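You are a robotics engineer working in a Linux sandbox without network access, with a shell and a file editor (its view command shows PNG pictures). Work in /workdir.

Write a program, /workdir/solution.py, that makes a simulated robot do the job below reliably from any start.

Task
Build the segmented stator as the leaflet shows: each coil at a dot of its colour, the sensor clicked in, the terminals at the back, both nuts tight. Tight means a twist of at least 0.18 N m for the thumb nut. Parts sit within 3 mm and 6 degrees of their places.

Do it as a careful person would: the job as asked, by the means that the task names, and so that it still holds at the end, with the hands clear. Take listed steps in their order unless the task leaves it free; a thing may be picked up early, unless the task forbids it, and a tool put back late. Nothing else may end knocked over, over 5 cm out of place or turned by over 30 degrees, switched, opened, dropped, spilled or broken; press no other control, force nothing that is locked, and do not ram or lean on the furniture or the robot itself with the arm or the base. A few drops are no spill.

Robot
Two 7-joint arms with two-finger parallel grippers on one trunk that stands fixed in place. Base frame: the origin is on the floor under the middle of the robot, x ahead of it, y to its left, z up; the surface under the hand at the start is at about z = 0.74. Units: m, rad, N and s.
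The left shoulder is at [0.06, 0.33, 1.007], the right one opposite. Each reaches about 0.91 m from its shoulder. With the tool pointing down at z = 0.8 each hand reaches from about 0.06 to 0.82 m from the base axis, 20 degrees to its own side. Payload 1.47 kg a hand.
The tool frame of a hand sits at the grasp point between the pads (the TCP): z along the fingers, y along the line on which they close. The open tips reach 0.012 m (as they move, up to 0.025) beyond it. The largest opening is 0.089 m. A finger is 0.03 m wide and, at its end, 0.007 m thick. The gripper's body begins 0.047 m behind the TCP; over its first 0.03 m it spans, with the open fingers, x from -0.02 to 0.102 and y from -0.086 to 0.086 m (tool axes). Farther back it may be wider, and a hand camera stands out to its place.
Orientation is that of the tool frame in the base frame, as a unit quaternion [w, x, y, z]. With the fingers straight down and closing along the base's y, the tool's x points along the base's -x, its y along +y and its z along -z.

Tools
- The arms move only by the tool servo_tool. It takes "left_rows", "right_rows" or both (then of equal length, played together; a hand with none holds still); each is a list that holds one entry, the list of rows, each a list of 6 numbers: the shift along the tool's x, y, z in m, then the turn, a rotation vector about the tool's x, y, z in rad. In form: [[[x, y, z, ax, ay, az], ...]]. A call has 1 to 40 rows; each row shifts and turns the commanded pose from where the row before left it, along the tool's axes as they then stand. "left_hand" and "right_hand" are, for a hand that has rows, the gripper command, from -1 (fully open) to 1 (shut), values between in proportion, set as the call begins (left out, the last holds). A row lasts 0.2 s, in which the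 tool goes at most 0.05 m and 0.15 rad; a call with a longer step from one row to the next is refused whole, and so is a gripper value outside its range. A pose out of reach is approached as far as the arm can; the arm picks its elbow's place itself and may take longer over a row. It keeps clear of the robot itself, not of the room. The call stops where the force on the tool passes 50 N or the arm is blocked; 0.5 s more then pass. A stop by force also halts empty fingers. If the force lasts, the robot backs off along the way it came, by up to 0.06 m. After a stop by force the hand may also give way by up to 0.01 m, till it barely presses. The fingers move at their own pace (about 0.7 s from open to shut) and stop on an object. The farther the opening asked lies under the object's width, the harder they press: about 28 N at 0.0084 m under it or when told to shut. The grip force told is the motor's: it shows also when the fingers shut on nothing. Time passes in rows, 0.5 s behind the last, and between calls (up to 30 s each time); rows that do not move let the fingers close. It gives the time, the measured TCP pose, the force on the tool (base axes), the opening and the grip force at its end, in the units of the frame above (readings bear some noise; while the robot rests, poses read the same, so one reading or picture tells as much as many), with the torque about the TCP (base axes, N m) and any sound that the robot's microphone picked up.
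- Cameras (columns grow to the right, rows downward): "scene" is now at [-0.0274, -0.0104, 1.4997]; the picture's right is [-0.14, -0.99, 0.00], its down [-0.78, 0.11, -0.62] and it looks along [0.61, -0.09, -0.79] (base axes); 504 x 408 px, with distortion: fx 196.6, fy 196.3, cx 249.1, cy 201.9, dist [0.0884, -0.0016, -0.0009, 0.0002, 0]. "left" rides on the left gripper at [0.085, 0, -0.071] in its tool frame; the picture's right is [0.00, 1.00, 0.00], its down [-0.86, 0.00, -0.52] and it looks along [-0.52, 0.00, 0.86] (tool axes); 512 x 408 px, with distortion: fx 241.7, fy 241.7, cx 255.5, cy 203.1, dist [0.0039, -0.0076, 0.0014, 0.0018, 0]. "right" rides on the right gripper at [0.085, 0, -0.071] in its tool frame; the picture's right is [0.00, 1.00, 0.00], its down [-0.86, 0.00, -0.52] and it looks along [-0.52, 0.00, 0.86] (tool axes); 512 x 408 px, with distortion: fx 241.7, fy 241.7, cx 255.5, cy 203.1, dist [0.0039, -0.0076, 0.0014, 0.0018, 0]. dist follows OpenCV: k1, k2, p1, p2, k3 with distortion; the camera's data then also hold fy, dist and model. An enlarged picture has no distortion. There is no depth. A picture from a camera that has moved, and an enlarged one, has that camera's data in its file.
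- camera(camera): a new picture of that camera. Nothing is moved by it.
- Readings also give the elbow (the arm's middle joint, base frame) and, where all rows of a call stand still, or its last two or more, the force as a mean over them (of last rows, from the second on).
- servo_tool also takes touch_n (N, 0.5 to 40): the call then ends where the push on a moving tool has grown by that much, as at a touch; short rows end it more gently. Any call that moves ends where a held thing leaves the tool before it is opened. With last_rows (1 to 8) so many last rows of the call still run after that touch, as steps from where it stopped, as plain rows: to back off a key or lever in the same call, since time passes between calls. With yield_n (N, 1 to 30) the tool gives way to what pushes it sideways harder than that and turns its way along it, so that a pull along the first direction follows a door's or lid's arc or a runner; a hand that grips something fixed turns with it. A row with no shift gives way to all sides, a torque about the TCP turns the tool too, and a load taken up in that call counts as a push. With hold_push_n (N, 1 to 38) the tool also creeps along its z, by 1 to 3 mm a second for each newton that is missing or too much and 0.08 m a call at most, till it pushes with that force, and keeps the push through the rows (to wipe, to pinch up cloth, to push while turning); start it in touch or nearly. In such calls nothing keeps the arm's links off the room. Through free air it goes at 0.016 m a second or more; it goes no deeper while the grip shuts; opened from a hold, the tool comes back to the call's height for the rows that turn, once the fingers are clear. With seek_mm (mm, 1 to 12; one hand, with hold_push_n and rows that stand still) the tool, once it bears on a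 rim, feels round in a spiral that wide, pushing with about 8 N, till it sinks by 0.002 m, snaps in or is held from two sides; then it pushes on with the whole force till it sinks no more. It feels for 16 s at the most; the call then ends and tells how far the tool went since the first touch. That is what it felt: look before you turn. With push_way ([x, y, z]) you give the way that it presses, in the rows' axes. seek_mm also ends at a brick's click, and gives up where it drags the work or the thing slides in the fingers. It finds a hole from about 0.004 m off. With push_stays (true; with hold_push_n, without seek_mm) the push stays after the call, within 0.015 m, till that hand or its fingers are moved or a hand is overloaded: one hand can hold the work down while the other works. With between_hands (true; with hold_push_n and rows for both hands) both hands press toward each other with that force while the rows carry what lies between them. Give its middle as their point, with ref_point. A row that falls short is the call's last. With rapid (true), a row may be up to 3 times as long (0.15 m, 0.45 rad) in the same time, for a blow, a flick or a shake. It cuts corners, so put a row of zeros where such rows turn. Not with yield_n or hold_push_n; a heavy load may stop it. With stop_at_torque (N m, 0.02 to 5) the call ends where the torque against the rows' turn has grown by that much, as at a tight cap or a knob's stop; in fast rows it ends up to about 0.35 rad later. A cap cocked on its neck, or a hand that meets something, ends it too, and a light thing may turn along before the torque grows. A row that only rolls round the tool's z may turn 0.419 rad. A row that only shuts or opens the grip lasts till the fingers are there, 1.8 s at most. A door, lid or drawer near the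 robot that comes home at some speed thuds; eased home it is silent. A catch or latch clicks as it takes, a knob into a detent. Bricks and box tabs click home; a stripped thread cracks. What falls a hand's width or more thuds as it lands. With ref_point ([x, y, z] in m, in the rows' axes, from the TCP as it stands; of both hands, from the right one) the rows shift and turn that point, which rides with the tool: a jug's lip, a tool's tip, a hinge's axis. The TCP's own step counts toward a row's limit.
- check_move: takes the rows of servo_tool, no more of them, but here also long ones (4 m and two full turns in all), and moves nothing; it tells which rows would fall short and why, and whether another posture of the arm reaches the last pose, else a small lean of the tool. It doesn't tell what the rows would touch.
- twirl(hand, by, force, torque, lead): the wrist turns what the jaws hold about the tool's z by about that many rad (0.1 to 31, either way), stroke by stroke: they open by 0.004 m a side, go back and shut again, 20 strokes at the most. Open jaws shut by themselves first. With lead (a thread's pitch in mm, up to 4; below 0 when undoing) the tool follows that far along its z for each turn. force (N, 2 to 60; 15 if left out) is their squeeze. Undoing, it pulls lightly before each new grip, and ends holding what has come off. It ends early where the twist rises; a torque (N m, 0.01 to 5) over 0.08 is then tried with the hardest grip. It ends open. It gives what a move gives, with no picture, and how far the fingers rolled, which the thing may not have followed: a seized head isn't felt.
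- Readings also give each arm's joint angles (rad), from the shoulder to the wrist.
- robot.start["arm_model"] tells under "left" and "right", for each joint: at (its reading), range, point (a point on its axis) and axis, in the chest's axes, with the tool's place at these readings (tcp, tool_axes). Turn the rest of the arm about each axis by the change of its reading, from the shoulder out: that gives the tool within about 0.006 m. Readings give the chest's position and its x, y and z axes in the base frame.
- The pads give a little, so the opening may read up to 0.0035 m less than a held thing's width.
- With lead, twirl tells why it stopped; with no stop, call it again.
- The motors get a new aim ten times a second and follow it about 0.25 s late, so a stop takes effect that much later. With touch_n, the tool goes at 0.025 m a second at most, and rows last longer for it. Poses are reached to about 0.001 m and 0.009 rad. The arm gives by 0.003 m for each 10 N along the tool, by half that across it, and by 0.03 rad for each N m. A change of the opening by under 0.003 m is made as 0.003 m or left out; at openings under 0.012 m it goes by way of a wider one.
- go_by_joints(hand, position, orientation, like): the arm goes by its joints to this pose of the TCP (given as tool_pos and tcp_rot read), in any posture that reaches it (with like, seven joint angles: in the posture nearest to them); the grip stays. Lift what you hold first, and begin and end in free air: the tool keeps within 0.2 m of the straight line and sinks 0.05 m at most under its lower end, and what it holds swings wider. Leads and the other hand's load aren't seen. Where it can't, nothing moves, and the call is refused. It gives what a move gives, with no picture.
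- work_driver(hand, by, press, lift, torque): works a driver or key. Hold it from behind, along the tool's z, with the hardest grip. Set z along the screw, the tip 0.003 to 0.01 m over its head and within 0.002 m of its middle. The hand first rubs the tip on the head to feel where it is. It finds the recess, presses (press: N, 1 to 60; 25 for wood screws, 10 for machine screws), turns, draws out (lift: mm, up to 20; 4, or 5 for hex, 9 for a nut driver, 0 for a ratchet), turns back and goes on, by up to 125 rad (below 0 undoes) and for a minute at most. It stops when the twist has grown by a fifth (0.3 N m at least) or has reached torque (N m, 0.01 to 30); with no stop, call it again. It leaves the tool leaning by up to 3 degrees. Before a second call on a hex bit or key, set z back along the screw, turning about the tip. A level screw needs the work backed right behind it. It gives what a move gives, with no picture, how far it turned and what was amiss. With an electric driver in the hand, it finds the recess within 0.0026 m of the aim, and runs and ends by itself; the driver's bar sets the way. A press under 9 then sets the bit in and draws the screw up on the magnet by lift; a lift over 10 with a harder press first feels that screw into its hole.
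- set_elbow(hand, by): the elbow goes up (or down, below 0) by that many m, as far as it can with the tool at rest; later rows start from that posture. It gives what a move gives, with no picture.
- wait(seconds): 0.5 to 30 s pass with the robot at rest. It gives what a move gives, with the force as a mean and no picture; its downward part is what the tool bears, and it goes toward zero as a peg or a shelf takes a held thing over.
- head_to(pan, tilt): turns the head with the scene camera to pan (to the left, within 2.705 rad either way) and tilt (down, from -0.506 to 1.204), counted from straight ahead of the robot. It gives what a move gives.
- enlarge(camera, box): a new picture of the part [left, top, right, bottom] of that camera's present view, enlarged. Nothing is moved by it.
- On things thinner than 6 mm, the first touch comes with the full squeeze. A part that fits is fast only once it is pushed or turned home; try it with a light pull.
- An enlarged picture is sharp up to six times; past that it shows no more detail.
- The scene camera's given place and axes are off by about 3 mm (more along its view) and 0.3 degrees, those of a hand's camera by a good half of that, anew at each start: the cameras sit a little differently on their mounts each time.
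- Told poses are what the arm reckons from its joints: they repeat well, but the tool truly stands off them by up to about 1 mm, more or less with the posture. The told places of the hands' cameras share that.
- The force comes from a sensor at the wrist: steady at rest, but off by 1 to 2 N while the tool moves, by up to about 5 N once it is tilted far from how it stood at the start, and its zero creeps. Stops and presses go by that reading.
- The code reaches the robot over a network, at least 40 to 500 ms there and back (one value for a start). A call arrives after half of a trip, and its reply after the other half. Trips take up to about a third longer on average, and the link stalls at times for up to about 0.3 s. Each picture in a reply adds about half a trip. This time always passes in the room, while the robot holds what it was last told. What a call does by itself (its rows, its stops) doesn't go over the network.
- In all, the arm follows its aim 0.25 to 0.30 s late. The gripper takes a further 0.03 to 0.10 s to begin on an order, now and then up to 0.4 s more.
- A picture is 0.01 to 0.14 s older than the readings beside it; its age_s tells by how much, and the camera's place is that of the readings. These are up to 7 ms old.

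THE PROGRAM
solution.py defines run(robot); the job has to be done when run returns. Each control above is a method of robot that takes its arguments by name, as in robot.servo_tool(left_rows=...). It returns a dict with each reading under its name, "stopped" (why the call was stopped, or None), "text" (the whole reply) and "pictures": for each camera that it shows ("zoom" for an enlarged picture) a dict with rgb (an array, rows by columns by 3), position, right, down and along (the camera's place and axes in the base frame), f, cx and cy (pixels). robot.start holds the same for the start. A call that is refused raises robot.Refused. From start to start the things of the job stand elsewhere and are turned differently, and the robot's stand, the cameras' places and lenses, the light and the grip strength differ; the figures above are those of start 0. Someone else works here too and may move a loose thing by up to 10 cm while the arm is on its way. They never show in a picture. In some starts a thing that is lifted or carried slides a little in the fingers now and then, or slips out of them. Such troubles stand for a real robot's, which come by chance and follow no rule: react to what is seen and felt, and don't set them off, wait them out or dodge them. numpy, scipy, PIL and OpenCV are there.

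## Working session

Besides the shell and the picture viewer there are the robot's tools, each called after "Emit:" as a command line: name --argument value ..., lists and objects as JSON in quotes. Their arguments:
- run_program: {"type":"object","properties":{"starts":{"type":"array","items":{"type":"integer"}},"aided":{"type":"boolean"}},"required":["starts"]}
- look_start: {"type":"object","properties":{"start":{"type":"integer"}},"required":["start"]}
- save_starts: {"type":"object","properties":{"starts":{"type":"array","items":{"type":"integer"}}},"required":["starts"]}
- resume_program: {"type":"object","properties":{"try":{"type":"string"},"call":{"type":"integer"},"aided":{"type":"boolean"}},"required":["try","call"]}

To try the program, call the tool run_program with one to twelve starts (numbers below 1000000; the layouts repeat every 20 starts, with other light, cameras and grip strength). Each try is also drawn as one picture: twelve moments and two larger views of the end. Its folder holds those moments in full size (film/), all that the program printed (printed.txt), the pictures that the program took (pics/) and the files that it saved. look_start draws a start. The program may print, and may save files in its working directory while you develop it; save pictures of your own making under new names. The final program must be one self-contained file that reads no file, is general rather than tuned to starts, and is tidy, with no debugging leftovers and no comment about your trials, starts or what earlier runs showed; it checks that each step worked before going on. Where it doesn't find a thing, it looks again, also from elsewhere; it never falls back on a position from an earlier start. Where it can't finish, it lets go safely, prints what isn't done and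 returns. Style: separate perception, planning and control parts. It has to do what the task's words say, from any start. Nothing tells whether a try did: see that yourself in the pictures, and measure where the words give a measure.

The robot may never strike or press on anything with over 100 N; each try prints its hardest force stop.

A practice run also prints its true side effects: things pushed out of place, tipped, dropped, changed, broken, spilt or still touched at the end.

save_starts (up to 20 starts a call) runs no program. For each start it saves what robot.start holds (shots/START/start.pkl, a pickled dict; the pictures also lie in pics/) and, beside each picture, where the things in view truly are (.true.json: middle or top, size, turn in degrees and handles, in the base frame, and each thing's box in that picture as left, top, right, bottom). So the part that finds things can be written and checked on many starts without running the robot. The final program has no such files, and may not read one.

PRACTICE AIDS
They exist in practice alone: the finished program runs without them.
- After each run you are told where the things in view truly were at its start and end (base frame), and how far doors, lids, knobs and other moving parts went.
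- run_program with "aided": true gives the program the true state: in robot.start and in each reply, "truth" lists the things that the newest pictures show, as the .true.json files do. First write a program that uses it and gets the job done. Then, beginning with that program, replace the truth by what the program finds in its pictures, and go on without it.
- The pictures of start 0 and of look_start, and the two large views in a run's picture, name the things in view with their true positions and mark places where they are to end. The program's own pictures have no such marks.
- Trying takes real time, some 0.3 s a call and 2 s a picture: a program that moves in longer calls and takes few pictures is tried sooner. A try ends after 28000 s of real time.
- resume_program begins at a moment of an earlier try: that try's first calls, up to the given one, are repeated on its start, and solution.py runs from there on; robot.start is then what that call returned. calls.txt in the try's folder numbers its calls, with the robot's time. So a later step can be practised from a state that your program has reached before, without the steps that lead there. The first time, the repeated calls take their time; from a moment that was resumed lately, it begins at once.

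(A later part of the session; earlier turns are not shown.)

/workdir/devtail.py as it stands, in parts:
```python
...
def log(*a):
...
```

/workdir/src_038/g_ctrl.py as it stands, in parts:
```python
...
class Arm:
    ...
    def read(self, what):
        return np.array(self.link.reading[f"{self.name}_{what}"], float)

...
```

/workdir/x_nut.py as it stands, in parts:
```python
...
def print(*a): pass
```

Emit:
run_program --starts '[600,601,602,603,604,605,606,607,608,609]'

```text
start 600: the program ran to its end; ended at 1348 s after 560 calls; force stops 0; side effects: none; picture: runs/038_start600/film.png
truly, at the start (base frame, m): red coil segment middle [0.438, 0.334, 0.77], turned 0.0 degrees; red coil segment middle [0.437, 0.276, 0.77], turned 3.0 degrees; yellow coil segment middle [0.494, 0.334, 0.77], turned -3.0 degrees; yellow coil segment middle [0.493, 0.276, 0.77], turned 0.0 degrees; blue coil segment middle [0.55, 0.333, 0.77], turned -6.0 degrees; blue coil segment middle [0.549, 0.275, 0.77], turned -3.0 degrees; red coil segment middle [0.437, 0.218, 0.77], turned 6.0 degrees; red coil segment middle [0.437, 0.16, 0.77], turned 9.0 degrees; yellow coil segment middle [0.493, 0.218, 0.77], turned 3.0 degrees; yellow coil segment middle [0.493, 0.16, 0.77], turned 6.0 degrees; blue coil segment middle [0.549, 0.217, 0.77], turned 0.0 degrees; blue coil segment middle [0.548, 0.159, 0.77], turned 3.0 degrees; black bus ring middle [0.514, -0.222, 0.756], turned -85.0 degrees; red bus ring middle [0.494, -0.413, 0.768], turned -129.0 degrees; yellow bus ring middle [0.682, -0.207, 0.768], turned -85.0 degrees; blue bus ring middle [0.726, -0.485, 0.762], turned 95.0 degrees
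truly, at the end (base frame, m): red coil segment middle [0.673, -0.038, 0.778], turned -45.0 degrees; red coil segment middle [0.656, -0.048, 0.778], turned -75.0 degrees; yellow coil segment middle [0.684, -0.02, 0.778], turned -15.0 degrees; yellow coil segment middle [0.607, -0.02, 0.778], turned -165.0 degrees; blue coil segment middle [0.635, -0.049, 0.778], turned -105.0 degrees; blue coil segment middle [0.617, -0.038, 0.778], turned -135.0 degrees; red coil segment middle [0.617, 0.019, 0.778], turned 134.0 degrees; red coil segment middle [0.635, 0.029, 0.778], turned 104.0 degrees; yellow coil segment middle [0.606, 0.0, 0.778], turned 165.0 degrees; yellow coil segment middle [0.684, 0.001, 0.778], turned 15.0 degrees; blue coil segment middle [0.656, 0.028, 0.778], turned 75.0 degrees; blue coil segment middle [0.674, 0.018, 0.778], turned 45.0 degrees; black bus ring middle [0.644, -0.01, 0.806], turned -90.0 degrees; red bus ring middle [0.65, -0.011, 0.823], turned -90.0 degrees; yellow bus ring middle [0.655, -0.01, 0.828], turned -90.0 degrees; blue bus ring middle [0.651, -0.01, 0.833], turned -90.0 degrees
Trying again: the fingers closed to 0 mm at the sensor.
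Trying again: the sensor is no longer where it was seen.
The stator is built.

start 601: the program ran to its end; ended at 1252 s after 528 calls; force stops 0; side effects: none; picture: runs/038_start601/film.png
truly, at the start (base frame, m): red coil segment middle [0.274, 0.238, 0.77], turned -7.0 degrees; red coil segment middle [0.267, 0.18, 0.77], turned -4.0 degrees; yellow coil segment middle [0.329, 0.231, 0.77], turned -10.0 degrees; yellow coil segment middle [0.322, 0.174, 0.77], turned -7.0 degrees; blue coil segment middle [0.385, 0.224, 0.77], turned -13.0 degrees; blue coil segment middle [0.378, 0.167, 0.77], turned -10.0 degrees; red coil segment middle [0.259, 0.123, 0.77], turned -1.0 degrees; red coil segment middle [0.252, 0.065, 0.77], turned 2.0 degrees; yellow coil segment middle [0.315, 0.116, 0.77], turned -4.0 degrees; yellow coil segment middle [0.308, 0.058, 0.77], turned -1.0 degrees; blue coil segment middle [0.371, 0.109, 0.77], turned -7.0 degrees; blue coil segment middle [0.364, 0.052, 0.77], turned -4.0 degrees; black bus ring middle [0.276, -0.376, 0.756], turned -83.0 degrees; red bus ring middle [0.347, -0.549, 0.768], turned 48.0 degrees; yellow bus ring middle [0.509, -0.217, 0.764], turned -105.0 degrees; blue bus ring middle [0.551, -0.55, 0.763], turned -148.0 degrees
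truly, at the end (base frame, m): red coil segment middle [0.473, -0.139, 0.778], turned -46.0 degrees; red coil segment middle [0.455, -0.149, 0.778], turned -75.0 degrees; yellow coil segment middle [0.484, -0.12, 0.778], turned -15.0 degrees; yellow coil segment middle [0.406, -0.12, 0.778], turned -166.0 degrees; blue coil segment middle [0.435, -0.148, 0.778], turned -105.0 degrees; blue coil segment middle [0.416, -0.138, 0.778], turned -135.0 degrees; red coil segment middle [0.416, -0.081, 0.778], turned 135.0 degrees; red coil segment middle [0.435, -0.072, 0.778], turned 105.0 degrees; yellow coil segment middle [0.407, -0.099, 0.778], turned 164.0 degrees; yellow coil segment middle [0.484, -0.1, 0.778], turned 16.0 degrees; blue coil segment middle [0.456, -0.071, 0.778], turned 75.0 degrees; blue coil segment middle [0.474, -0.082, 0.778], turned 44.0 degrees; black bus ring middle [0.446, -0.11, 0.806], turned 90.0 degrees; red bus ring middle [0.45, -0.11, 0.823], turned -90.0 degrees; yellow bus ring middle [0.454, -0.111, 0.828], turned -90.0 degrees; blue bus ring middle [0.45, -0.11, 0.833], turned -90.0 degrees
Trying again: the fingers closed to 0 mm at the thumb nut.
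Trying again: the thumb nut is no longer where it was seen.
Leaving out a view: the left hand did not get to [ 0.209 -0.169  0.939].
Leaving out a view: the left hand did not get to [ 0.197 -0.166  0.888].
The stator is built.

start 602: the program ran to its end; ended at 1363 s after 568 calls; force stops 0; side effects: none; picture: runs/038_start602/film.png
truly, at the start (base frame, m): red coil segment middle [0.412, 0.385, 0.77], turned -7.0 degrees; red coil segment middle [0.405, 0.328, 0.77], turned -4.0 degrees; yellow coil segment middle [0.467, 0.378, 0.77], turned -10.0 degrees; yellow coil segment middle [0.46, 0.321, 0.77], turned -7.0 degrees; blue coil segment middle [0.523, 0.372, 0.77], turned -13.0 degrees; blue coil segment middle [0.516, 0.314, 0.77], turned -10.0 degrees; red coil segment middle [0.398, 0.27, 0.77], turned -1.0 degrees; red coil segment middle [0.391, 0.213, 0.77], turned 2.0 degrees; yellow coil segment middle [0.453, 0.263, 0.77], turned -4.0 degrees; yellow coil segment middle [0.446, 0.206, 0.77], turned -1.0 degrees; blue coil segment middle [0.509, 0.257, 0.77], turned -7.0 degrees; blue coil segment middle [0.502, 0.199, 0.77], turned -4.0 degrees; black bus ring middle [0.428, -0.241, 0.756], turned -93.0 degrees; red bus ring middle [0.405, -0.504, 0.762], turned -136.0 degrees; yellow bus ring middle [0.681, -0.222, 0.763], turned -13.0 degrees; blue bus ring middle [0.632, -0.464, 0.763], turned -25.0 degrees
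truly, at the end (base frame, m): red coil segment middle [0.623, -0.038, 0.778], turned -45.0 degrees; red coil segment middle [0.605, -0.049, 0.778], turned -75.0 degrees; yellow coil segment middle [0.634, -0.02, 0.778], turned -15.0 degrees; yellow coil segment middle [0.556, -0.02, 0.778], turned -165.0 degrees; blue coil segment middle [0.585, -0.049, 0.778], turned -106.0 degrees; blue coil segment middle [0.567, -0.038, 0.778], turned -136.0 degrees; red coil segment middle [0.567, 0.019, 0.778], turned 135.0 degrees; red coil segment middle [0.585, 0.028, 0.778], turned 105.0 degrees; yellow coil segment middle [0.556, 0.001, 0.778], turned 165.0 degrees; yellow coil segment middle [0.634, 0.0, 0.778], turned 15.0 degrees; blue coil segment middle [0.606, 0.028, 0.778], turned 75.0 degrees; blue coil segment middle [0.624, 0.019, 0.778], turned 45.0 degrees; black bus ring middle [0.595, -0.01, 0.806], turned -90.0 degrees; red bus ring middle [0.599, -0.01, 0.823], turned -90.0 degrees; yellow bus ring middle [0.605, -0.011, 0.828], turned -90.0 degrees; blue bus ring middle [0.599, -0.01, 0.833], turned -90.0 degrees
Trying again: the blue coil has left the fingers.
Trying again: the blue coil has left the fingers.
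Trying again: the fingers met something 1 mm over their place at the blue ring.
Trying again: the grey ring has left the fingers.
The stator is built.

start 603: the program ran to its end; ended at 1187 s after 473 calls; force stops 0; side effects: none; picture: runs/038_start603/film.png
truly, at the start (base frame, m): red coil segment middle [0.332, 0.261, 0.77], turned 1.0 degrees; red coil segment middle [0.333, 0.203, 0.77], turned 4.0 degrees; yellow coil segment middle [0.388, 0.262, 0.77], turned -2.0 degrees; yellow coil segment middle [0.389, 0.204, 0.77], turned 1.0 degrees; blue coil segment middle [0.444, 0.263, 0.77], turned -5.0 degrees; blue coil segment middle [0.445, 0.205, 0.77], turned -2.0 degrees; red coil segment middle [0.334, 0.145, 0.77], turned 7.0 degrees; red coil segment middle [0.335, 0.087, 0.77], turned 10.0 degrees; yellow coil segment middle [0.39, 0.146, 0.77], turned 4.0 degrees; yellow coil segment middle [0.391, 0.088, 0.77], turned 7.0 degrees; blue coil segment middle [0.446, 0.147, 0.77], turned 1.0 degrees; blue coil segment middle [0.447, 0.089, 0.77], turned 4.0 degrees; black bus ring middle [0.463, -0.285, 0.756], turned -93.0 degrees; red bus ring middle [0.448, -0.493, 0.768], turned -45.0 degrees; yellow bus ring middle [0.613, -0.168, 0.764], turned -14.0 degrees; blue bus ring middle [0.685, -0.468, 0.766], turned 164.0 degrees
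truly, at the end (base frame, m): red coil segment middle [0.573, -0.088, 0.778], turned -46.0 degrees; red coil segment middle [0.555, -0.099, 0.778], turned -75.0 degrees; yellow coil segment middle [0.584, -0.07, 0.778], turned -15.0 degrees; yellow coil segment middle [0.507, -0.07, 0.778], turned -165.0 degrees; blue coil segment middle [0.535, -0.098, 0.778], turned -104.0 degrees; blue coil segment middle [0.517, -0.088, 0.778], turned -136.0 degrees; red coil segment middle [0.517, -0.032, 0.778], turned 135.0 degrees; red coil segment middle [0.535, -0.021, 0.778], turned 105.0 degrees; yellow coil segment middle [0.507, -0.05, 0.778], turned 165.0 degrees; yellow coil segment middle [0.584, -0.05, 0.778], turned 15.0 degrees; blue coil segment middle [0.555, -0.021, 0.778], turned 76.0 degrees; blue coil segment middle [0.574, -0.032, 0.778], turned 45.0 degrees; black bus ring middle [0.545, -0.06, 0.806], turned -90.0 degrees; red bus ring middle [0.55, -0.059, 0.823], turned -90.0 degrees; yellow bus ring middle [0.554, -0.06, 0.828], turned -90.0 degrees; blue bus ring middle [0.55, -0.06, 0.833], turned -90.0 degrees
The stator is built.

start 604: the program ran to its end; ended at 1247 s after 529 calls; force stops 0; side effects: none; picture: runs/038_start604/film.png
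truly, at the start (base frame, m): red coil segment middle [0.403, 0.376, 0.77], turned 5.0 degrees; red coil segment middle [0.407, 0.318, 0.77], turned 8.0 degrees; yellow coil segment middle [0.458, 0.381, 0.77], turned 2.0 degrees; yellow coil segment middle [0.463, 0.323, 0.77], turned 5.0 degrees; blue coil segment middle [0.514, 0.386, 0.77], turned -1.0 degrees; blue coil segment middle [0.519, 0.328, 0.77], turned 2.0 degrees; red coil segment middle [0.412, 0.261, 0.77], turned 11.0 degrees; red coil segment middle [0.417, 0.203, 0.77], turned 14.0 degrees; yellow coil segment middle [0.468, 0.265, 0.77], turned 8.0 degrees; yellow coil segment middle [0.473, 0.207, 0.77], turned 11.0 degrees; blue coil segment middle [0.524, 0.27, 0.77], turned 5.0 degrees; blue coil segment middle [0.529, 0.212, 0.77], turned 8.0 degrees; black bus ring middle [0.424, -0.233, 0.756], turned -88.0 degrees; red bus ring middle [0.402, -0.488, 0.763], turned 136.0 degrees; yellow bus ring middle [0.623, -0.145, 0.768], turned -131.0 degrees; blue bus ring middle [0.642, -0.35, 0.763], turned -95.0 degrees
truly, at the end (base frame, m): red coil segment middle [0.623, -0.038, 0.778], turned -45.0 degrees; red coil segment middle [0.605, -0.048, 0.778], turned -75.0 degrees; yellow coil segment middle [0.634, -0.02, 0.778], turned -16.0 degrees; yellow coil segment middle [0.557, -0.02, 0.778], turned -165.0 degrees; blue coil segment middle [0.585, -0.049, 0.778], turned -105.0 degrees; blue coil segment middle [0.567, -0.038, 0.778], turned -134.0 degrees; red coil segment middle [0.567, 0.019, 0.778], turned 135.0 degrees; red coil segment middle [0.585, 0.029, 0.778], turned 105.0 degrees; yellow coil segment middle [0.557, 0.001, 0.778], turned 166.0 degrees; yellow coil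 segment middle [0.633, 0.0, 0.778], turned 15.0 degrees; blue coil segment middle [0.606, 0.029, 0.778], turned 74.0 degrees; blue coil segment middle [0.623, 0.018, 0.778], turned 46.0 degrees; black bus ring middle [0.595, -0.011, 0.806], turned -90.0 degrees; red bus ring middle [0.6, -0.011, 0.823], turned -90.0 degrees; yellow bus ring middle [0.605, -0.01, 0.828], turned -90.0 degrees; blue bus ring middle [0.6, -0.01, 0.833], turned -90.0 degrees
Trying again: the fingers met something 20 mm over their place at the sensor.
Trying again: the thumb nut is not seen as it should be between the fingers.
Trying again: the thumb nut has left the fingers.
The stator is built.

start 605: the program ran to its end; ended at 1504 s after 550 calls; force stops 0; side effects: none; picture: runs/038_start605/film.png
truly, at the start (base frame, m): red coil segment middle [0.337, 0.303, 0.77], turned 6.0 degrees; red coil segment middle [0.343, 0.246, 0.77], turned 9.0 degrees; yellow coil segment middle [0.392, 0.309, 0.77], turned 3.0 degrees; yellow coil segment middle [0.399, 0.252, 0.77], turned 6.0 degrees; blue coil segment middle [0.448, 0.316, 0.77], turned 0.0 degrees; blue coil segment middle [0.454, 0.258, 0.77], turned 3.0 degrees; red coil segment middle [0.349, 0.188, 0.77], turned 12.0 degrees; red coil segment middle [0.356, 0.13, 0.77], turned 15.0 degrees; yellow coil segment middle [0.405, 0.194, 0.77], turned 9.0 degrees; yellow coil segment middle [0.411, 0.136, 0.77], turned 12.0 degrees; blue coil segment middle [0.461, 0.2, 0.77], turned 6.0 degrees; blue coil segment middle [0.467, 0.143, 0.77], turned 9.0 degrees; black bus ring middle [0.424, -0.315, 0.756], turned -86.0 degrees; red bus ring middle [0.47, -0.553, 0.764], turned 1.0 degrees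; yellow bus ring middle [0.62, -0.264, 0.765], turned 99.0 degrees; blue bus ring middle [0.678, -0.546, 0.763], turned 22.0 degrees
truly, at the end (base frame, m): red coil segment middle [0.573, -0.088, 0.778], turned -45.0 degrees; red coil segment middle [0.555, -0.098, 0.778], turned -75.0 degrees; yellow coil segment middle [0.583, -0.07, 0.778], turned -15.0 degrees; yellow coil segment middle [0.507, -0.07, 0.778], turned -165.0 degrees; blue coil segment middle [0.535, -0.099, 0.778], turned -106.0 degrees; blue coil segment middle [0.517, -0.089, 0.778], turned -135.0 degrees; red coil segment middle [0.517, -0.032, 0.778], turned 135.0 degrees; red coil segment middle [0.535, -0.022, 0.778], turned 105.0 degrees; yellow coil segment middle [0.506, -0.049, 0.778], turned 166.0 degrees; yellow coil segment middle [0.584, -0.05, 0.778], turned 15.0 degrees; blue coil segment middle [0.555, -0.021, 0.778], turned 76.0 degrees; blue coil segment middle [0.574, -0.032, 0.778], turned 45.0 degrees; black bus ring middle [0.544, -0.06, 0.806], turned 90.0 degrees; red bus ring middle [0.55, -0.06, 0.823], turned -90.0 degrees; yellow bus ring middle [0.554, -0.06, 0.828], turned -90.0 degrees; blue bus ring middle [0.55, -0.06, 0.833], turned -90.0 degrees
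Trying again: the yellow coil has left the fingers.
Trying again: the fingers met something 12 mm over their place at the yellow coil.
Trying again: the fingers met something 6 mm over their place at the yellow ring.
The stator is built.

start 606: the program ran to its end; ended at 1270 s after 533 calls; force stops 0; side effects: none; picture: runs/038_start606/film.png
truly, at the start (base frame, m): red coil segment middle [0.362, 0.204, 0.77], turned -3.0 degrees; red coil segment middle [0.36, 0.146, 0.77], turned 0.0 degrees; yellow coil segment middle [0.418, 0.201, 0.77], turned -6.0 degrees; yellow coil segment middle [0.416, 0.143, 0.77], turned -3.0 degrees; blue coil segment middle [0.474, 0.199, 0.77], turned -9.0 degrees; blue coil segment middle [0.472, 0.141, 0.77], turned -6.0 degrees; red coil segment middle [0.357, 0.088, 0.77], turned 3.0 degrees; red coil segment middle [0.355, 0.03, 0.77], turned 6.0 degrees; yellow coil segment middle [0.413, 0.085, 0.77], turned 0.0 degrees; yellow coil segment middle [0.411, 0.028, 0.77], turned 3.0 degrees; blue coil segment middle [0.469, 0.083, 0.77], turned -3.0 degrees; blue coil segment middle [0.467, 0.025, 0.77], turned 0.0 degrees; black bus ring middle [0.419, -0.368, 0.756], turned -86.0 degrees; red bus ring middle [0.412, -0.59, 0.768], turned 103.0 degrees; yellow bus ring middle [0.628, -0.303, 0.764], turned -95.0 degrees; blue bus ring middle [0.603, -0.627, 0.762], turned 100.0 degrees
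truly, at the end (base frame, m): red coil segment middle [0.574, -0.188, 0.778], turned -45.0 degrees; red coil segment middle [0.556, -0.198, 0.778], turned -75.0 degrees; yellow coil segment middle [0.584, -0.17, 0.778], turned -15.0 degrees; yellow coil segment middle [0.507, -0.17, 0.778], turned -165.0 degrees; blue coil segment middle [0.535, -0.198, 0.778], turned -105.0 degrees; blue coil segment middle [0.517, -0.188, 0.778], turned -136.0 degrees; red coil segment middle [0.517, -0.131, 0.778], turned 135.0 degrees; red coil segment middle [0.535, -0.121, 0.778], turned 106.0 degrees; yellow coil segment middle [0.506, -0.149, 0.778], turned 163.0 degrees; yellow coil segment middle [0.583, -0.149, 0.778], turned 15.0 degrees; blue coil segment middle [0.555, -0.121, 0.778], turned 75.0 degrees; blue coil segment middle [0.574, -0.132, 0.778], turned 46.0 degrees; black bus ring middle [0.545, -0.159, 0.806], turned -90.0 degrees; red bus ring middle [0.55, -0.159, 0.823], turned -90.0 degrees; yellow bus ring middle [0.554, -0.159, 0.828], turned -90.0 degrees; blue bus ring middle [0.551, -0.16, 0.833], turned -90.0 degrees
Trying again: the blue coil has left the fingers.
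The stator is built.

start 607: the program ran to its end; ended at 1533 s after 640 calls; force stops 0; side effects: none; picture: runs/038_start607/film.png
truly, at the start (base frame, m): red coil segment middle [0.292, 0.345, 0.77], turned 5.0 degrees; red coil segment middle [0.298, 0.288, 0.77], turned 8.0 degrees; yellow coil segment middle [0.348, 0.35, 0.77], turned 2.0 degrees; yellow coil segment middle [0.353, 0.293, 0.77], turned 5.0 degrees; blue coil segment middle [0.404, 0.355, 0.77], turned -1.0 degrees; blue coil segment middle [0.409, 0.297, 0.77], turned 2.0 degrees; red coil segment middle [0.303, 0.23, 0.77], turned 11.0 degrees; red coil segment middle [0.308, 0.172, 0.77], turned 14.0 degrees; yellow coil segment middle [0.358, 0.235, 0.77], turned 8.0 degrees; yellow coil segment middle [0.364, 0.177, 0.77], turned 11.0 degrees; blue coil segment middle [0.414, 0.24, 0.77], turned 5.0 degrees; blue coil segment middle [0.419, 0.182, 0.77], turned 8.0 degrees; black bus ring middle [0.345, -0.21, 0.756], turned -90.0 degrees; red bus ring middle [0.411, -0.479, 0.763], turned 84.0 degrees; yellow bus ring middle [0.52, -0.138, 0.768], turned 81.0 degrees; blue bus ring middle [0.622, -0.325, 0.757], turned 110.0 degrees
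truly, at the end (base frame, m): red coil segment middle [0.523, -0.038, 0.778], turned -45.0 degrees; red coil segment middle [0.506, -0.049, 0.778], turned -75.0 degrees; yellow coil segment middle [0.534, -0.02, 0.778], turned -15.0 degrees; yellow coil segment middle [0.457, -0.02, 0.778], turned -165.0 degrees; blue coil segment middle [0.485, -0.048, 0.778], turned -106.0 degrees; blue coil segment middle [0.467, -0.038, 0.778], turned -136.0 degrees; red coil segment middle [0.466, 0.018, 0.778], turned 135.0 degrees; red coil segment middle [0.485, 0.029, 0.778], turned 106.0 degrees; yellow coil segment middle [0.456, 0.001, 0.778], turned 165.0 degrees; yellow coil segment middle [0.534, 0.0, 0.778], turned 15.0 degrees; blue coil segment middle [0.505, 0.029, 0.778], turned 75.0 degrees; blue coil segment middle [0.524, 0.018, 0.778], turned 45.0 degrees; black bus ring middle [0.495, -0.01, 0.806], turned -90.0 degrees; red bus ring middle [0.5, -0.011, 0.823], turned -90.0 degrees; yellow bus ring middle [0.505, -0.01, 0.828], turned -90.0 degrees; blue bus ring middle [0.501, -0.01, 0.833], turned -90.0 degrees
Trying again: the yellow coil has left the fingers.
Trying again: the thumb nut has left the fingers.
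Trying again: the thumb nut has left the fingers.
Trying again: the thumb nut stops 4 mm short of its place.
The stator is built.

start 608: the program ran to its end; ended at 1296 s after 492 calls; force stops 0; side effects: none; picture: runs/038_start608/film.png
truly, at the start (base frame, m): red coil segment middle [0.247, 0.151, 0.77], turned 4.0 degrees; red coil segment middle [0.251, 0.093, 0.77], turned 7.0 degrees; yellow coil segment middle [0.303, 0.155, 0.77], turned 1.0 degrees; yellow coil segment middle [0.307, 0.097, 0.77], turned 4.0 degrees; blue coil segment middle [0.359, 0.16, 0.77], turned -2.0 degrees; blue coil segment middle [0.363, 0.102, 0.77], turned 1.0 degrees; red coil segment middle [0.256, 0.035, 0.77], turned 10.0 degrees; red coil segment middle [0.261, -0.023, 0.77], turned 13.0 degrees; yellow coil segment middle [0.312, 0.04, 0.77], turned 7.0 degrees; yellow coil segment middle [0.316, -0.018, 0.77], turned 10.0 degrees; blue coil segment middle [0.368, 0.044, 0.77], turned 4.0 degrees; blue coil segment middle [0.372, -0.014, 0.77], turned 7.0 degrees; black bus ring middle [0.323, -0.452, 0.756], turned -94.0 degrees; red bus ring middle [0.316, -0.632, 0.768], turned -94.0 degrees; yellow bus ring middle [0.534, -0.451, 0.767], turned 162.0 degrees; blue bus ring middle [0.5, -0.742, 0.762], turned 110.0 degrees
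truly, at the end (base frame, m): red coil segment middle [0.473, -0.238, 0.778], turned -45.0 degrees; red coil segment middle [0.456, -0.249, 0.778], turned -75.0 degrees; yellow coil segment middle [0.483, -0.22, 0.778], turned -15.0 degrees; yellow coil segment middle [0.406, -0.22, 0.778], turned -165.0 degrees; blue coil segment middle [0.434, -0.249, 0.778], turned -105.0 degrees; blue coil segment middle [0.417, -0.239, 0.778], turned -135.0 degrees; red coil segment middle [0.416, -0.182, 0.778], turned 135.0 degrees; red coil segment middle [0.435, -0.172, 0.778], turned 105.0 degrees; yellow coil segment middle [0.407, -0.2, 0.778], turned 164.0 degrees; yellow coil segment middle [0.484, -0.2, 0.778], turned 14.0 degrees; blue coil segment middle [0.455, -0.171, 0.778], turned 74.0 degrees; blue coil segment middle [0.473, -0.182, 0.778], turned 46.0 degrees; black bus ring middle [0.446, -0.209, 0.806], turned -90.0 degrees; red bus ring middle [0.45, -0.209, 0.823], turned -90.0 degrees; yellow bus ring middle [0.454, -0.209, 0.828], turned -90.0 degrees; blue bus ring middle [0.45, -0.209, 0.833], turned -90.0 degrees
The stator is built.

start 609: the program ran to its end; ended at 1336 s after 517 calls; force stops 0; side effects: none; picture: runs/038_start609/film.png
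truly, at the start (base frame, m): red coil segment middle [0.322, 0.236, 0.77], turned 1.0 degrees; red coil segment middle [0.324, 0.178, 0.77], turned 4.0 degrees; yellow coil segment middle [0.378, 0.237, 0.77], turned -2.0 degrees; yellow coil segment middle [0.38, 0.179, 0.77], turned 1.0 degrees; blue coil segment middle [0.434, 0.239, 0.77], turned -5.0 degrees; blue coil segment middle [0.436, 0.181, 0.77], turned -2.0 degrees; red coil segment middle [0.325, 0.12, 0.77], turned 7.0 degrees; red coil segment middle [0.326, 0.062, 0.77], turned 10.0 degrees; yellow coil segment middle [0.381, 0.121, 0.77], turned 4.0 degrees; yellow coil segment middle [0.382, 0.063, 0.77], turned 7.0 degrees; blue coil segment middle [0.437, 0.123, 0.77], turned 1.0 degrees; blue coil segment middle [0.438, 0.065, 0.77], turned 4.0 degrees; black bus ring middle [0.387, -0.318, 0.756], turned -95.0 degrees; red bus ring middle [0.338, -0.543, 0.766], turned 91.0 degrees; yellow bus ring middle [0.597, -0.39, 0.764], turned 90.0 degrees; blue bus ring middle [0.581, -0.578, 0.764], turned 120.0 degrees
truly, at the end (base frame, m): red coil segment middle [0.524, -0.138, 0.778], turned -46.0 degrees; red coil segment middle [0.506, -0.149, 0.778], turned -74.0 degrees; yellow coil segment middle [0.534, -0.12, 0.778], turned -14.0 degrees; yellow coil segment middle [0.456, -0.12, 0.778], turned -166.0 degrees; blue coil segment middle [0.485, -0.148, 0.778], turned -105.0 degrees; blue coil segment middle [0.467, -0.139, 0.778], turned -135.0 degrees; red coil segment middle [0.467, -0.081, 0.778], turned 136.0 degrees; red coil segment middle [0.484, -0.071, 0.778], turned 106.0 degrees; yellow coil segment middle [0.457, -0.099, 0.778], turned 164.0 degrees; yellow coil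 segment middle [0.534, -0.1, 0.778], turned 14.0 degrees; blue coil segment middle [0.506, -0.072, 0.778], turned 74.0 degrees; blue coil segment middle [0.524, -0.082, 0.778], turned 44.0 degrees; black bus ring middle [0.495, -0.11, 0.806], turned -90.0 degrees; red bus ring middle [0.499, -0.109, 0.823], turned -90.0 degrees; yellow bus ring middle [0.504, -0.109, 0.828], turned -90.0 degrees; blue bus ring middle [0.5, -0.109, 0.833], turned -90.0 degrees
Trying again: the fingers met something 1 mm over their place at the yellow ring.
Trying again: the fingers met something 4 mm over their place at the blue ring.
Trying again: the grey ring has left the fingers.
The stator is built.
```

```bash
cd /workdir; python sm.py 038 | cut -c1-220
```

```text
== 038_start600 [1341 c558 v115] nut 5
   red_coil_in_slot_11 puts 2
   yellow_coil_in_slot_12 puts 2
   [646 c354 v68] sensor TROUBLE the fingers closed to 0 mm at the sensor
   [658 c359 v70] sensor seen sensor <[409.9, -6.1, 747.1] y-118.3 t90.0> 0.00 [2.7, 3.4, 0.0]
   [658 c359 v70] sensor TROUBLE the sensor is no longer where it was seen
   [688 c376 v78] sensor found sensor <[392.4, 90.9, 747.2] y65.5 t90.0> 0.94 [0.3932, 0.0905, 0.7482]
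   nuts: 56.05 1.00 | 53.68 1.00 | 56.43 1.00 | 53.70 1.00 | 53.31 0.94 | 52.80 0.91 | 52.75 1.00 | 52.85 1.00
   heard: ['snap']
== 038_start601 [1247 c526 v107] nut 5
   cal left [0.4455, -0.109, 0.7882] 0.12 0.7885 [0.36, 1.32, 0.57] [0.18, 0.1, -0.07] [1.15, 1.1, 1.01] 0.64 [12, 12, 11, 12, 12, 12] ['yellow', 'blue', 'blue', 'red', 'red', 'yellow', 'yellow', 'blue',
   [886 c448 v88] right_thumb_nut TROUBLE the fingers closed to 0 mm at the thumb nut
   [892 c453 v90] right_thumb_nut seen thumb nut <[204.9, -162.8, 759.5] y-120.1 t43.9> 0.09 [-2.19, 0.3, 8.21]
   [892 c453 v90] right_thumb_nut TROUBLE the thumb nut is no longer where it was seen
   [925 c470 v96] right_thumb_nut found thumb nut <[217.7, -245.5, 750.9] y-152.3 t0.3> 0.99 [0.2191, -0.2451, 0.7502]
   right_thumb_nut puts 2
   nuts: 56.25 1.00 | 53.56 1.00 | 55.96 0.99 | 53.45 1.00 | 53.19 0.94 | 53.02 0.99 | 53.33 1.00
   heard: ['snap']
== 038_start602 [1357 c566 v127] nut 5
   [477 c273 v56] blue_coil_in_slot_8 TROUBLE the blue coil has left the fingers
   [506 c291 v64] blue_coil_in_slot_8 found blue coil <[525.6, 236.2, 758.9] y-61.0 t101.7> 0.8497 [0.5485, 0.233, 0.7696]
   [591 c319 v69] blue_coil_in_slot_8 TROUBLE the blue coil has left the fingers
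   [623 c337 v77] blue_coil_in_slot_8 found blue coil <[467.7, 110.0, 765.7] y-7.7 t0.1> 0.8498 [0.4751, 0.1094, 0.7876]
   blue_coil_in_slot_8 puts 2
   [850 c463 v100] blue_ring TROUBLE the fingers met something 1 mm over their place at the blue ring
   [911 c498 v107] grey_ring TROUBLE the grey ring has left the fingers
   [924 c508 v111] grey_ring found grey ring <[594.8, -9.9, 829.5] y-0.3 t0.2> 0.8608
   nuts: 56.42 1.00 | 53.98 1.00 | 53.20 1.00 | 56.43 1.00 | 53.92 0.98 | 53.23 0.93 | 52.57 1.00 | 53.15 1.00 | 52.97 0.97
   heard: ['snap']
== 038_start603 [1182 c471 v97] nut 53
   nuts: 56.35 1.00 | 54.04 1.00 | 53.90 1.00 | 52.63 1.00 | 55.72 0.99 | 54.04 1.00 | 53.28 1.00 | 53.38 1.00 | 53.08 0.95 | 53.57 0.95
   heard: ['snap']
== 038_start604 [1242 c527 v109] nut 5
   [532 c307 v60] sensor TROUBLE the fingers met something 20 mm over their place at the sensor
   [839 c467 v90] left_thumb_nut held 0.32 [8.69, -0.08, 5.55, 1.19, 14.26, -0.16, 17.3]
   [839 c467 v90] left_thumb_nut TROUBLE the thumb nut is not seen as it should be between the fingers
   [841 c468 v90] left_thumb_nut TROUBLE the thumb nut has left the fingers
   [864 c485 v98] left_thumb_nut found thumb nut <[595.6, 56.7, 848.0] y-178.4 t0.2> 0.98 [0.5959, 0.0591, 0.8429]
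   left_thumb_nut puts 5
   nuts: 55.78 1.00 | 53.59 1.00 | 56.37 1.00 | 53.91 0.99 | 53.47 0.96 | 53.15 0.99 | 54.25 0.8881 | 53.17 0.94
   heard: ['snap']
== 038_start605 [1499 c548 v115] nut 5
   [319 c148 v36] yellow_coil_in_slot_1 TROUBLE the yellow coil has left the fingers
   [355 c166 v44] yellow_coil_in_slot_1 found yellow coil <[404.8, 90.4, 758.8] y24.3 t111.6> 0.7574 [0.411, 0.1119, 0.7686]
   [404 c175 v46] yellow_coil_in_slot_1 TROUBLE the fingers met something 12 mm over their place at the yellow coil
   yellow_coil_in_slot_1 puts 3
   [973 c439 v89] yellow_ring TROUBLE the fingers met something 6 mm over their place at the yellow ring
   nuts: 56.13 1.00 | 53.86 1.00 | 53.52 1.00 | 56.12 0.92 | 53.09 1.00 | 53.03 0.94 | 53.22 0.99 | 53.25 0.96
   heard: ['snap']
== 038_start606 [1266 c531 v109] nut 5
   [425 c250 v51] blue_coil_in_slot_3 TROUBLE the blue coil has left the fingers
   [450 c268 v59] blue_coil_in_slot_3 found blue coil <[467.5, 83.1, 770.3] y-1.8 t0.1> 0.8602 [0.4752, 0.0825, 0.7924]
   sensor puts 2
   left_thumb_nut puts 8
   nuts: 56.09 1.00 | 52.86 1.00 | 56.13 1.00 | 53.80 1.00 | 53.03 1.00 | 52.73 0.99 | 52.91 0.99 | 52.57 0.98
   heard: ['snap']
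== 038_start607 [1529 c638 v136] nut 5
   [138 c71 v25] red_coil_in_slot_4 held 0.7241 [-0.29, -0.37, 3.51, -0.26, -0.82, -0.34, 23.9]
   [376 c209 v45] yellow_coil_in_slot_12 TROUBLE the yellow coil has left the fingers
   [405 c227 v53] yellow_coil_in_slot_12 found yellow coil <[343.8, 349.5, 770.0] y0.9 t0.1> 0.8226 [0.3486, 0.3492, 0.7921]
   [733 c385 v78] red_ring held 0.97 [-1.33, -0.57, 2.97, -1.64, -0.19, -0.6, 20.0]
   [850 c455 v93] left_thumb_nut TROUBLE the thumb nut has left the fingers
   [877 c473 v101] left_thumb_nut found thumb nut <[387.9, -117.9, 745.4] y149.3 t179.5> 0.91 [0.3886, -0.1194, 0.7479]
   [931 c484 v103] left_thumb_nut TROUBLE the thumb nut has left the fingers
   [957 c502 v111] left_thumb_nut found thumb nut <[362.1, -91.0, 745.0] y154.2 t179.6> 0.91 [0.3633, -0.0961, 0.7459]
   [1052 c531 v117] left_thumb_nut held 0.93 [0.0, 0.0, -3.7, 0.0, -0.0, 0.0, 25.3]
   left_thumb_nut puts 3
   [1274 c596 v127] right_thumb_nut TROUBLE the thumb nut stops 4 mm short of its place
   right_thumb_nut puts 15
   nuts: 56.08 1.00 | 53.65 1.00 | 55.93 0.95 | 53.37 0.98 | 52.69 0.99 | 52.94 1.00 | 52.74 0.92
   heard: ['snap']
== 038_start608 [1292 c490 v98] nut 52
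   yellow_coil_in_slot_6 puts 2
   sensor puts 2
   nuts: 56.27 1.00 | 53.77 1.00 | 53.26 1.00 | 56.23 1.00 | 53.70 0.98 | 52.66 0.99 | 52.80 1.00 | 52.74 0.92
   heard: ['snap']
== 038_start609 [1331 c515 v104] nut 5
   [275 c131 v34] red_coil_in_slot_11 held 0.68 [-1.3, 0.17, 3.86, 0.24, -0.86, 0.12, 24.0]
   blue_coil_in_slot_9 puts 4
   [744 c374 v71] yellow_ring TROUBLE the fingers met something 1 mm over their place at the yellow ring
   [801 c401 v77] blue_ring TROUBLE the fingers met something 4 mm over their place at the blue ring
   blue_ring puts 2
   [858 c431 v83] grey_ring TROUBLE the grey ring has left the fingers
   [870 c440 v87] grey_ring found grey ring <[561.8, 140.8, 760.6] y-13.7 t0.2> 0.8652
   grey_ring puts 2
   left_thumb_nut puts 2
   nuts: 55.96 1.00 | 52.91 0.99 | 55.79 1.00 | 53.36 0.99 | 52.80 0.92 | 53.18 1.00 | 52.59 0.99
   heard: ['snap']
```

```bash
cd /workdir; for s in 607:right 606:left 604:left; do n=${s%%:*}; w=${s##*:}; echo "== $n"; awk "/STATE ${w}_thumb_nut/{f=1;next} /STATE/{f=0} f" runs/038_start$n/log.txt | grep -E '\] (seen|grip|held|dots|put|TROUBLE|found)' | cut -c1-150 | head -42; done; ls runs/038_start607 runs/038_start607/film | grep -v pkl
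```

```text
== 607
[1218 c560 v124] seen thumb nut <[247.2, 43.7, 750.0] y141.0 t2.9> 1.00 [-0.94, -0.25, -2.66]
[1229 c564 v124] grip thumb nut right 0.00 0.00 left -0.34 width 26.00 [-0.1, -0.3, 0.3] [1.01, 0.22, 0.08, 2.4, 0.03, 0.56, 2.25]
[1237 c568 v125] held 0.94 [0.0, 0.0, -2.1] [0.0, 0.0, 0.0] 26.00 [0.75, 0.22, -0.24, 2.03, 0.06, 0.9, 2.05]
[1237 c568 v125] dots 4 [0.17, -0.34, -0.1] 0.01 0.05
[1240 c570 v125] put [0.0, 0.0] height 0.00 left 6.96 [-0.8, -0.3, -0.7] [-0.3, 0.3]
[1243 c572 v125] put [0.0, 0.0] height 0.00 left 6.46 [-1.8, -1.9, -1.0] [-0.3, 0.1]
[1246 c574 v125] put [1.2, 0.0] height 0.00 left 7.56 [-0.3, -1.3, -0.5] [-0.3, -0.9]
[1248 c576 v125] put [-1.2, 0.0] height 0.00 left 3.96 [-1.0, 2.1, 0.3] [-0.6, 0.7]
[1250 c578 v126] held 0.92 [0.0, 0.0, 0.9] [-0.0, -0.0, -0.0] 25.50 [0.75, 0.22, -0.23, 2.03, 0.06, 0.9, 2.05]
[1250 c578 v126] dots 4 [0.12, -0.49, -0.12] 0.01 0.05
[1254 c580 v126] put [0.0, 0.0] height 0.00 left 7.39 [-0.4, -0.9, -1.0] [-0.25, -0.45]
[1257 c582 v126] put [0.0, 1.2] height 0.00 left 4.39 [0.1, -0.9, 0.1] [0.75, -0.35]
[1260 c584 v126] put [0.0, -1.2] height 0.00 left 11.19 [0.1, -0.2, -0.1] [0.85, 0.15]
[1262 c586 v126] put [0.0, 0.0] height 0.00 left 8.09 [-1.1, -0.9, -0.9] [0.05, -0.15]
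[1263 c588 v127] held 0.91 [0.0, 0.0, 0.4] [-0.0, -0.0, -0.0] 25.50 [0.74, 0.22, -0.23, 2.04, 0.06, 0.9, 2.05]
[1263 c588 v127] dots 4 [-0.1, -0.29, -0.1] 0.00 0.04
[1266 c590 v127] put [1.2, 1.2] height 0.00 left 7.16 [0.8, -2.5, -1.2] [0.87, -1.25]
[1269 c592 v127] put [-1.2, -1.2] height 0.00 left 8.06 [-2.4, -0.3, 0.5] [-0.43, 0.65]
[1271 c594 v127] put [1.2, -1.2] height 0.00 left 10.06 [-0.6, -0.8, -0.6] [0.07, -0.55]
[1274 c596 v127] put [-1.2, 1.2] height 0.00 left 4.46 [0.2, -0.2, -0.3] [0.57, 0.65]
[1274 c596 v127] TROUBLE the thumb nut stops 4 mm short of its place
[1281 c600 v128] held 0.94 [0.0, 0.0, 0.5] [-0.0, 0.0, -0.0] 25.50 [0.82, 0.24, -0.02, 2.32, 0.0, 0.59, 1.32]
[1285 c602 v128] put [0.0, 0.0] height 0.00 left 3.67 [0.3, -0.1, -0.2] [0.12, 0.17]
[1289 c604 v128] put [0.0, 0.0] height 0.00 left 3.47 [0.4, -0.4, 0.1] [0.42, -0.03]
[1296 c610 v130] seen thumb nut <[374.3, -9.9, 750.2] y147.8 t1.5> 1.00 [-0.67, 0.13, -0.72]
[1309 c614 v130] grip thumb nut right 0.00 0.00 left 0.69 width 26.00 [0.1, -0.3, -0.3] [0.74, 0.28, 0.04, 2.33, 0.03, 0.53, 0.19]
[1316 c618 v131] held 0.8491 [0.0, 0.0, -0.8] [0.0, -0.0, 0.0] 26.00 [0.57, 0.2, -0.05, 2.03, 0.01, 0.9, -0.0]
[1320 c620 v131] put [0.0, 0.0] height 0.00 left 2.25 [-0.3, -0.1, 0.0] [-0.6, 0.7]
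== 606
[770 c448 v93] seen thumb nut <[424.4, -185.2, 751.8] y-153.1 t42.6> 0.95 [-0.19, -1.14, -3.16]
[789 c452 v93] grip thumb nut right 6.75 7.06 left 0.21 width 26.00 [-0.2, 0.6, -0.1] [0.37, 0.12, 0.01, 2.57, 0.0, 0.41, 0.03]
[795 c456 v94] held 1.00 [-0.0, -0.0, 1.2] [-0.0, 0.0, 0.0] 26.00 [0.44, 0.39, -0.06, 2.92, -0.14, -0.96, 0.0]
[798 c458 v94] put [0.0, 0.0] height 2.50 left -0.08 [0.3, 1.4, -0.9] [0.33, 0.3]
[811 c466 v96] seen thumb nut <[434.4, -144.4, 750.1] y-148.0 t0.4> 0.97 [-0.64, 0.64, -1.32]
[826 c470 v96] grip thumb nut right 0.00 0.00 left -0.30 width 25.60 [-0.3, 0.9, -0.2] [0.47, 0.2, -0.01, 2.44, 0.02, 0.5, -2.82]
[834 c474 v97] held 0.8681 [0.0, 0.0, -0.1] [-0.0, 0.0, -0.0] 25.60 [0.44, 0.32, 0.02, 1.88, -0.0, 0.95, -2.68]
[834 c474 v97] dots 4 [-0.0, 0.19, -0.06] -0.06 0.05
[837 c476 v97] put [0.0, 0.0] height 0.00 left 5.21 [-1.1, -1.2, -0.8] [-0.15, -0.4]
[840 c478 v97] put [0.0, 0.0] height 0.00 left 5.21 [-1.6, -1.5, 0.5] [0.25, -0.2]
[843 c480 v97] put [1.2, 0.0] height 0.00 left 8.41 [-0.3, 0.8, -0.2] [0.25, 0.5]
[846 c482 v97] put [-1.2, 0.0] height 0.00 left 4.51 [1.5, -1.2, -1.8] [0.15, -0.3]
[846 c484 v98] held 0.8556 [0.0, 0.0, -0.1] [-0.0, -0.0, -0.0] 25.60 [0.43, 0.32, 0.03, 1.88, -0.01, 0.95, -2.68]
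[846 c484 v98] dots 4 [-0.01, 0.12, -0.04] -0.05 0.04
[850 c486 v98] put [0.0, 0.0] height 0.00 left 5.18 [-0.5, 0.0, -0.6] [0.06, -0.34]
[852 c488 v98] put [0.0, 1.2] height 0.00 left 8.38 [-0.3, 0.9, 0.0] [0.06, 1.26]
[856 c490 v98] put [0.0, -1.2] height 0.00 left 1.78 [-0.4, 0.5, -0.1] [-0.44, 0.36]
== 604
[762 c432 v85] seen thumb nut <[465.3, 90.2, 753.1] y157.1 t44.0> 1.00 [0.49, 1.82, -1.11]
[783 c436 v85] grip thumb nut left 6.75 7.06 left 0.02 width 25.20 [-0.6, 0.2, 1.9] [0.52, 0.32, 0.02, 2.26, -0.01, 0.55, 0.29]
[790 c440 v86] held 1.00 [-0.0, 0.0, 0.3] [-0.0, 0.0, -0.0] 25.20 [1.21, 0.53, -0.26, 2.02, -0.97, 0.82, 2.28]
[794 c442 v86] put [0.0, 0.0] height 2.00 left 0.8869 [-0.5, 0.1, -0.1] [-1.09, 0.51]
[804 c449 v88] seen thumb nut <[474.0, -15.0, 752.3] y-145.5 t0.7> 1.00 [-1.02, -0.04, 0.42]
[817 c453 v88] grip thumb nut left 0.00 0.00 left -0.52 width 25.60 [-0.7, 0.4, 0.8] [0.66, 0.5, 0.04, 1.96, -0.05, 0.68, -1.43]
[824 c457 v89] held 0.8182 [-0.0, -0.0, -1.1] [-0.0, 0.0, -0.0] 25.60 [0.5, 0.52, -0.03, 1.58, 0.01, 1.05, -1.64]
[828 c459 v89] put [0.0, 0.0] height 0.00 left 3.03 [-0.6, -0.4, 0.5] [-0.2, -0.01]
[831 c461 v89] put [0.0, 0.0] height 0.00 left 3.13 [-0.5, -0.9, 0.9] [-0.1, -0.01]
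[835 c463 v89] put [1.2, 0.0] height 0.00 left 3.13 [-0.3, -2.4, 0.4] [-0.7, -1.05]
[838 c465 v89] put [-1.2, 0.0] height 0.00 left 3.13 [-1.0, 1.2, 0.0] [0.5, 1.03]
[839 c467 v90] held 0.32 [8.69, -0.08, 5.55] [1.19, 14.26, -0.16] 17.30 [0.48, 0.52, -0.01, 1.58, 0.01, 1.04, -1.64]
[839 c467 v90] TROUBLE the thumb nut is not seen as it should be between the fingers
[841 c468 v90] TROUBLE the thumb nut has left the fingers
[864 c485 v98] found thumb nut <[595.6, 56.7, 848.0] y-178.4 t0.2> 0.98 [0.5959, 0.0591, 0.8429]
runs/038_start607:
calls.txt
film
film.png
log.txt
pics
printed.txt
solution.py
texts.txt

runs/038_start607/film:
00_0s.png
01_37s.png
02_93s.png
03_145s.png
04_211s.png
05_333s.png
06_485s.png
07_741s.png
08_869s.png
09_1025s.png
10_1276s.png
11_1533s.png
```

```bash
cd /workdir; grep -n "NUT\|THREAD\|STUD" src/b_shapes.py | cut -c1-200; cat > t30.py <<'EOF'
import glob,re,sys,numpy as np
N=lambda t:[float(x) for x in re.findall(r'-?\d+\.?\d*',t)]
for d in sorted(sum([glob.glob('/workdir/runs/%s*'%r) for r in sys.argv[1:]],[])):
    L=open(d+'/log.txt').read().splitlines(); rim={}
    for i,l in enumerate(L):
        if '] cal ' in l: rim[l.split('] cal ')[1].split()[0]]=N(l.split('] cal ')[1])[2]*1000
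        if '] grip thumb' in l:
            s=[m for m in L[:i] if '] seen thumb' in m][-1]; n=N(s.split('<')[1]); arm=l.split('nut ')[1].split()[0]; g=N(l.split(' left ',2 if arm=='left' else 1)[-1])
            out=[];fin=False
            for m in L[i+1:]:
                t=m.split('] ',1)[1]; w=t.split()[0]
                if w in('late','then'): continue
                if w=='held': k=N(t); out.append('h(%.1f,%.1f)'%(k[1],k[3]))
                elif w=='dots': fin=True
                elif w=='put': out.append('%.1f'%N(t.split('left')[1])[0])
                else: break
            if n[4]<8 and (w=='twirl' or fin): print(d[-3:],arm[0],'z%.1f t%.1f gl%.1f'%(n[2]-rim[arm]+48,n[4],g[0]),' '.join(out),w)
EOF
python t30.py 030 036 038
```

```text
95:STUD_RADIUS, STUD_TOP = 66 * MM, 52 * MM
108:NUT_RADIUS, NUT_HALF, NUT_HUB, NUT_FOOT = 12.8 * MM, 5 * MM, 6.5 * MM, 11 * MM
109:THREAD_PITCH, THREAD_START = 1 * MM, STUD_TOP + NUT_FOOT - 4.2 * MM
126:    for centre in ((0, STUD_RADIUS), (0, -STUD_RADIUS)):
128:        shape.solid(lathe((3.2 * MM, 0), (3.2 * MM, STUD_TOP), centre=centre, count=12))
159:        centre = (0, side * STUD_RADIUS)
177:        centre = STUD_RADIUS * heading(TERMINALS[colour])
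185:    shape = Shape(0.55 * MM).solid(lathe((NUT_RADIUS, -NUT_HALF), (NUT_RADIUS, NUT_HALF), count=96), 0.9 * MM)
186:    shape.solid(lathe((NUT_HUB, -NUT_FOOT), (NUT_HUB, -NUT_HALF), count=24), 1.5 * MM)
187:    return shape.wall(circle(3.3 * MM, 0, 32), -NUT_FOOT, NUT_HALF, inward=True)
295:    grasps, width = [], 2 * NUT_RADIUS
306:        grasps += pinch(7.5 * MM * side, -side, UP, 2 * NUT_HALF, 10, False, 1.5 * MM)
308:            grasps += pinch(aside * MM * side - (NUT_HALF + MM) * UP, UP, across, 2 * NUT_HUB, 11, False, 1.5 * MM)
369:COILS, RINGS, SENSOR, NUT = make_kinds()
402 l z10.8 t1.1 gl-0.1 h(-1.1,0.2) 2.0 twirl
402 l z10.8 t1.0 gl0.1 h(-0.4,0.1) 1.1 twirl
409 r z9.8 t0.3 gl0.0 h(-1.1,0.6) 0.8 twirl
411 r z14.3 t0.6 gl-0.5 h(0.4,-0.1) 0.4 twirl
411 l z10.3 t0.5 gl-0.4 h(-0.5,0.6) 0.5 twirl
413 r z13.3 t1.6 gl-0.5 h(-1.3,-0.8) 0.4 twirl
413 r z11.1 t1.3 gl0.7 h(0.6,1.1) 0.5 twirl
415 r z14.0 t0.3 gl-0.1 h(0.6,0.1) 0.2 twirl
415 r z13.2 t4.0 gl0.0 h(-0.3,-1.7) 0.7 twirl
416 r z11.0 t1.4 gl0.9 h(0.4,0.3) 0.7 twirl
416 r z11.6 t1.0 gl-0.3 h(0.9,0.6) 0.9 twirl
418 r z14.3 t0.6 gl-0.3 h(-1.0,-0.4) 5.7 7.2 0.7 twirl
418 r z10.1 t0.4 gl0.3 h(-3.0,0.1) 7.2 7.2 0.6 twirl
419 l z10.0 t0.4 gl0.1 h(-0.5,0.9) 0.2 twirl
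419 l z9.7 t1.2 gl-0.0 h(-1.4,0.9) 0.6 twirl
408 r z14.1 t1.3 gl0.0 h(-0.8,-0.1) 0.5 twirl
408 r z10.2 t0.9 gl0.3 h(-0.0,0.9) 0.4 twirl
500 l z13.0 t3.1 gl0.7 h(-1.1,-1.2) 0.7 twirl
500 r z13.0 t3.4 gl-0.7 h(-2.2,-1.7) 2.3 twirl
500 r z10.5 t0.3 gl0.2 h(-0.5,0.3) 1.0 twirl
508 r z13.9 t0.3 gl-0.1 h(-1.1,-0.2) 0.1 twirl
508 r z10.7 t0.2 gl0.7 h(0.2,0.7) 0.5 twirl
526 r z10.1 t0.4 gl0.2 h(-0.1,0.8) 0.3 twirl
526 r z10.5 t1.2 gl0.4 h(-0.3,1.4) -0.2 twirl
539 l z10.2 t0.3 gl0.3 h(-0.6,0.4) 1.0 twirl
545 r z10.6 t0.4 gl0.0 h(-1.5,0.2) 1.1 twirl
545 r z10.6 t0.5 gl0.3 h(-1.5,0.3) 1.2 twirl
546 r z10.4 t1.0 gl-0.0 h(1.1,0.6) 0.8 twirl
546 r z11.5 t0.7 gl-0.1 h(0.8,0.7) 0.9 twirl
563 r z10.9 t0.6 gl-0.7 h(-0.7,-0.0) 1.6 twirl
563 r z11.2 t0.2 gl-0.7 h(-0.6,-0.1) 1.4 twirl
566 l z10.4 t1.6 gl0.4 h(0.3,0.6) 0.4 twirl
566 r z10.6 t0.5 gl-0.5 h(-1.2,0.4) 4.9 4.0 0.9 twirl
600 l z14.4 t0.6 gl-1.0 h(0.0,-0.3) 1.2 twirl
600 r z14.2 t0.6 gl-0.6 h(0.0,-1.1) 1.9 twirl
601 r z10.4 t0.2 gl-0.0 h(-0.0,1.3) 0.1 twirl
601 l z10.8 t0.4 gl-0.1 h(0.0,-0.4) 1.9 twirl
602 l z10.8 t1.4 gl-0.1 h(-0.0,0.8) 0.6 twirl
602 l z10.7 t1.1 gl0.3 h(0.0,-0.0) 1.3 twirl
603 r z9.7 t0.7 gl-0.6 h(0.0,-1.3) 2.9 twirl
603 r z10.6 t0.7 gl-0.3 h(-0.0,0.6) 1.3 twirl
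604 l z11.6 t0.9 gl-0.5 h(0.0,-0.4) 2.6 twirl
605 r z10.7 t0.7 gl-0.2 h(0.0,-0.5) 2.3 twirl
605 r z10.8 t0.2 gl-0.1 h(0.0,-0.1) 1.2 twirl
606 r z9.7 t0.4 gl-0.3 h(0.0,-0.1) 5.2 5.2 8.4 4.5 h(0.0,-0.1) 5.2 8.4 1.8 twirl
606 r z10.0 t2.6 gl1.0 h(0.0,1.0) 0.8 twirl
607 r z10.6 t1.8 gl0.4 h(0.0,-1.1) 2.5 twirl
607 r z10.1 t2.9 gl-0.3 h(0.0,-2.1) 7.0 6.5 7.6 4.0 h(0.0,0.9) 7.4 4.4 11.2 8.1 h(0.0,0.4) 7.2 8.1 10.1 4.5 TROUBLE
607 r z10.3 t1.5 gl0.7 h(0.0,-0.8) 2.2 twirl
608 r z14.5 t0.7 gl0.7 h(0.0,-0.1) 1.2 twirl
608 r z10.2 t0.7 gl-0.1 h(0.0,0.1) 1.4 twirl
609 r z10.5 t0.5 gl-0.3 h(0.0,-0.8) 5.4 2.6 twirl
609 r z10.3 t1.1 gl-0.0 h(0.0,-1.4) 2.6 twirl
```

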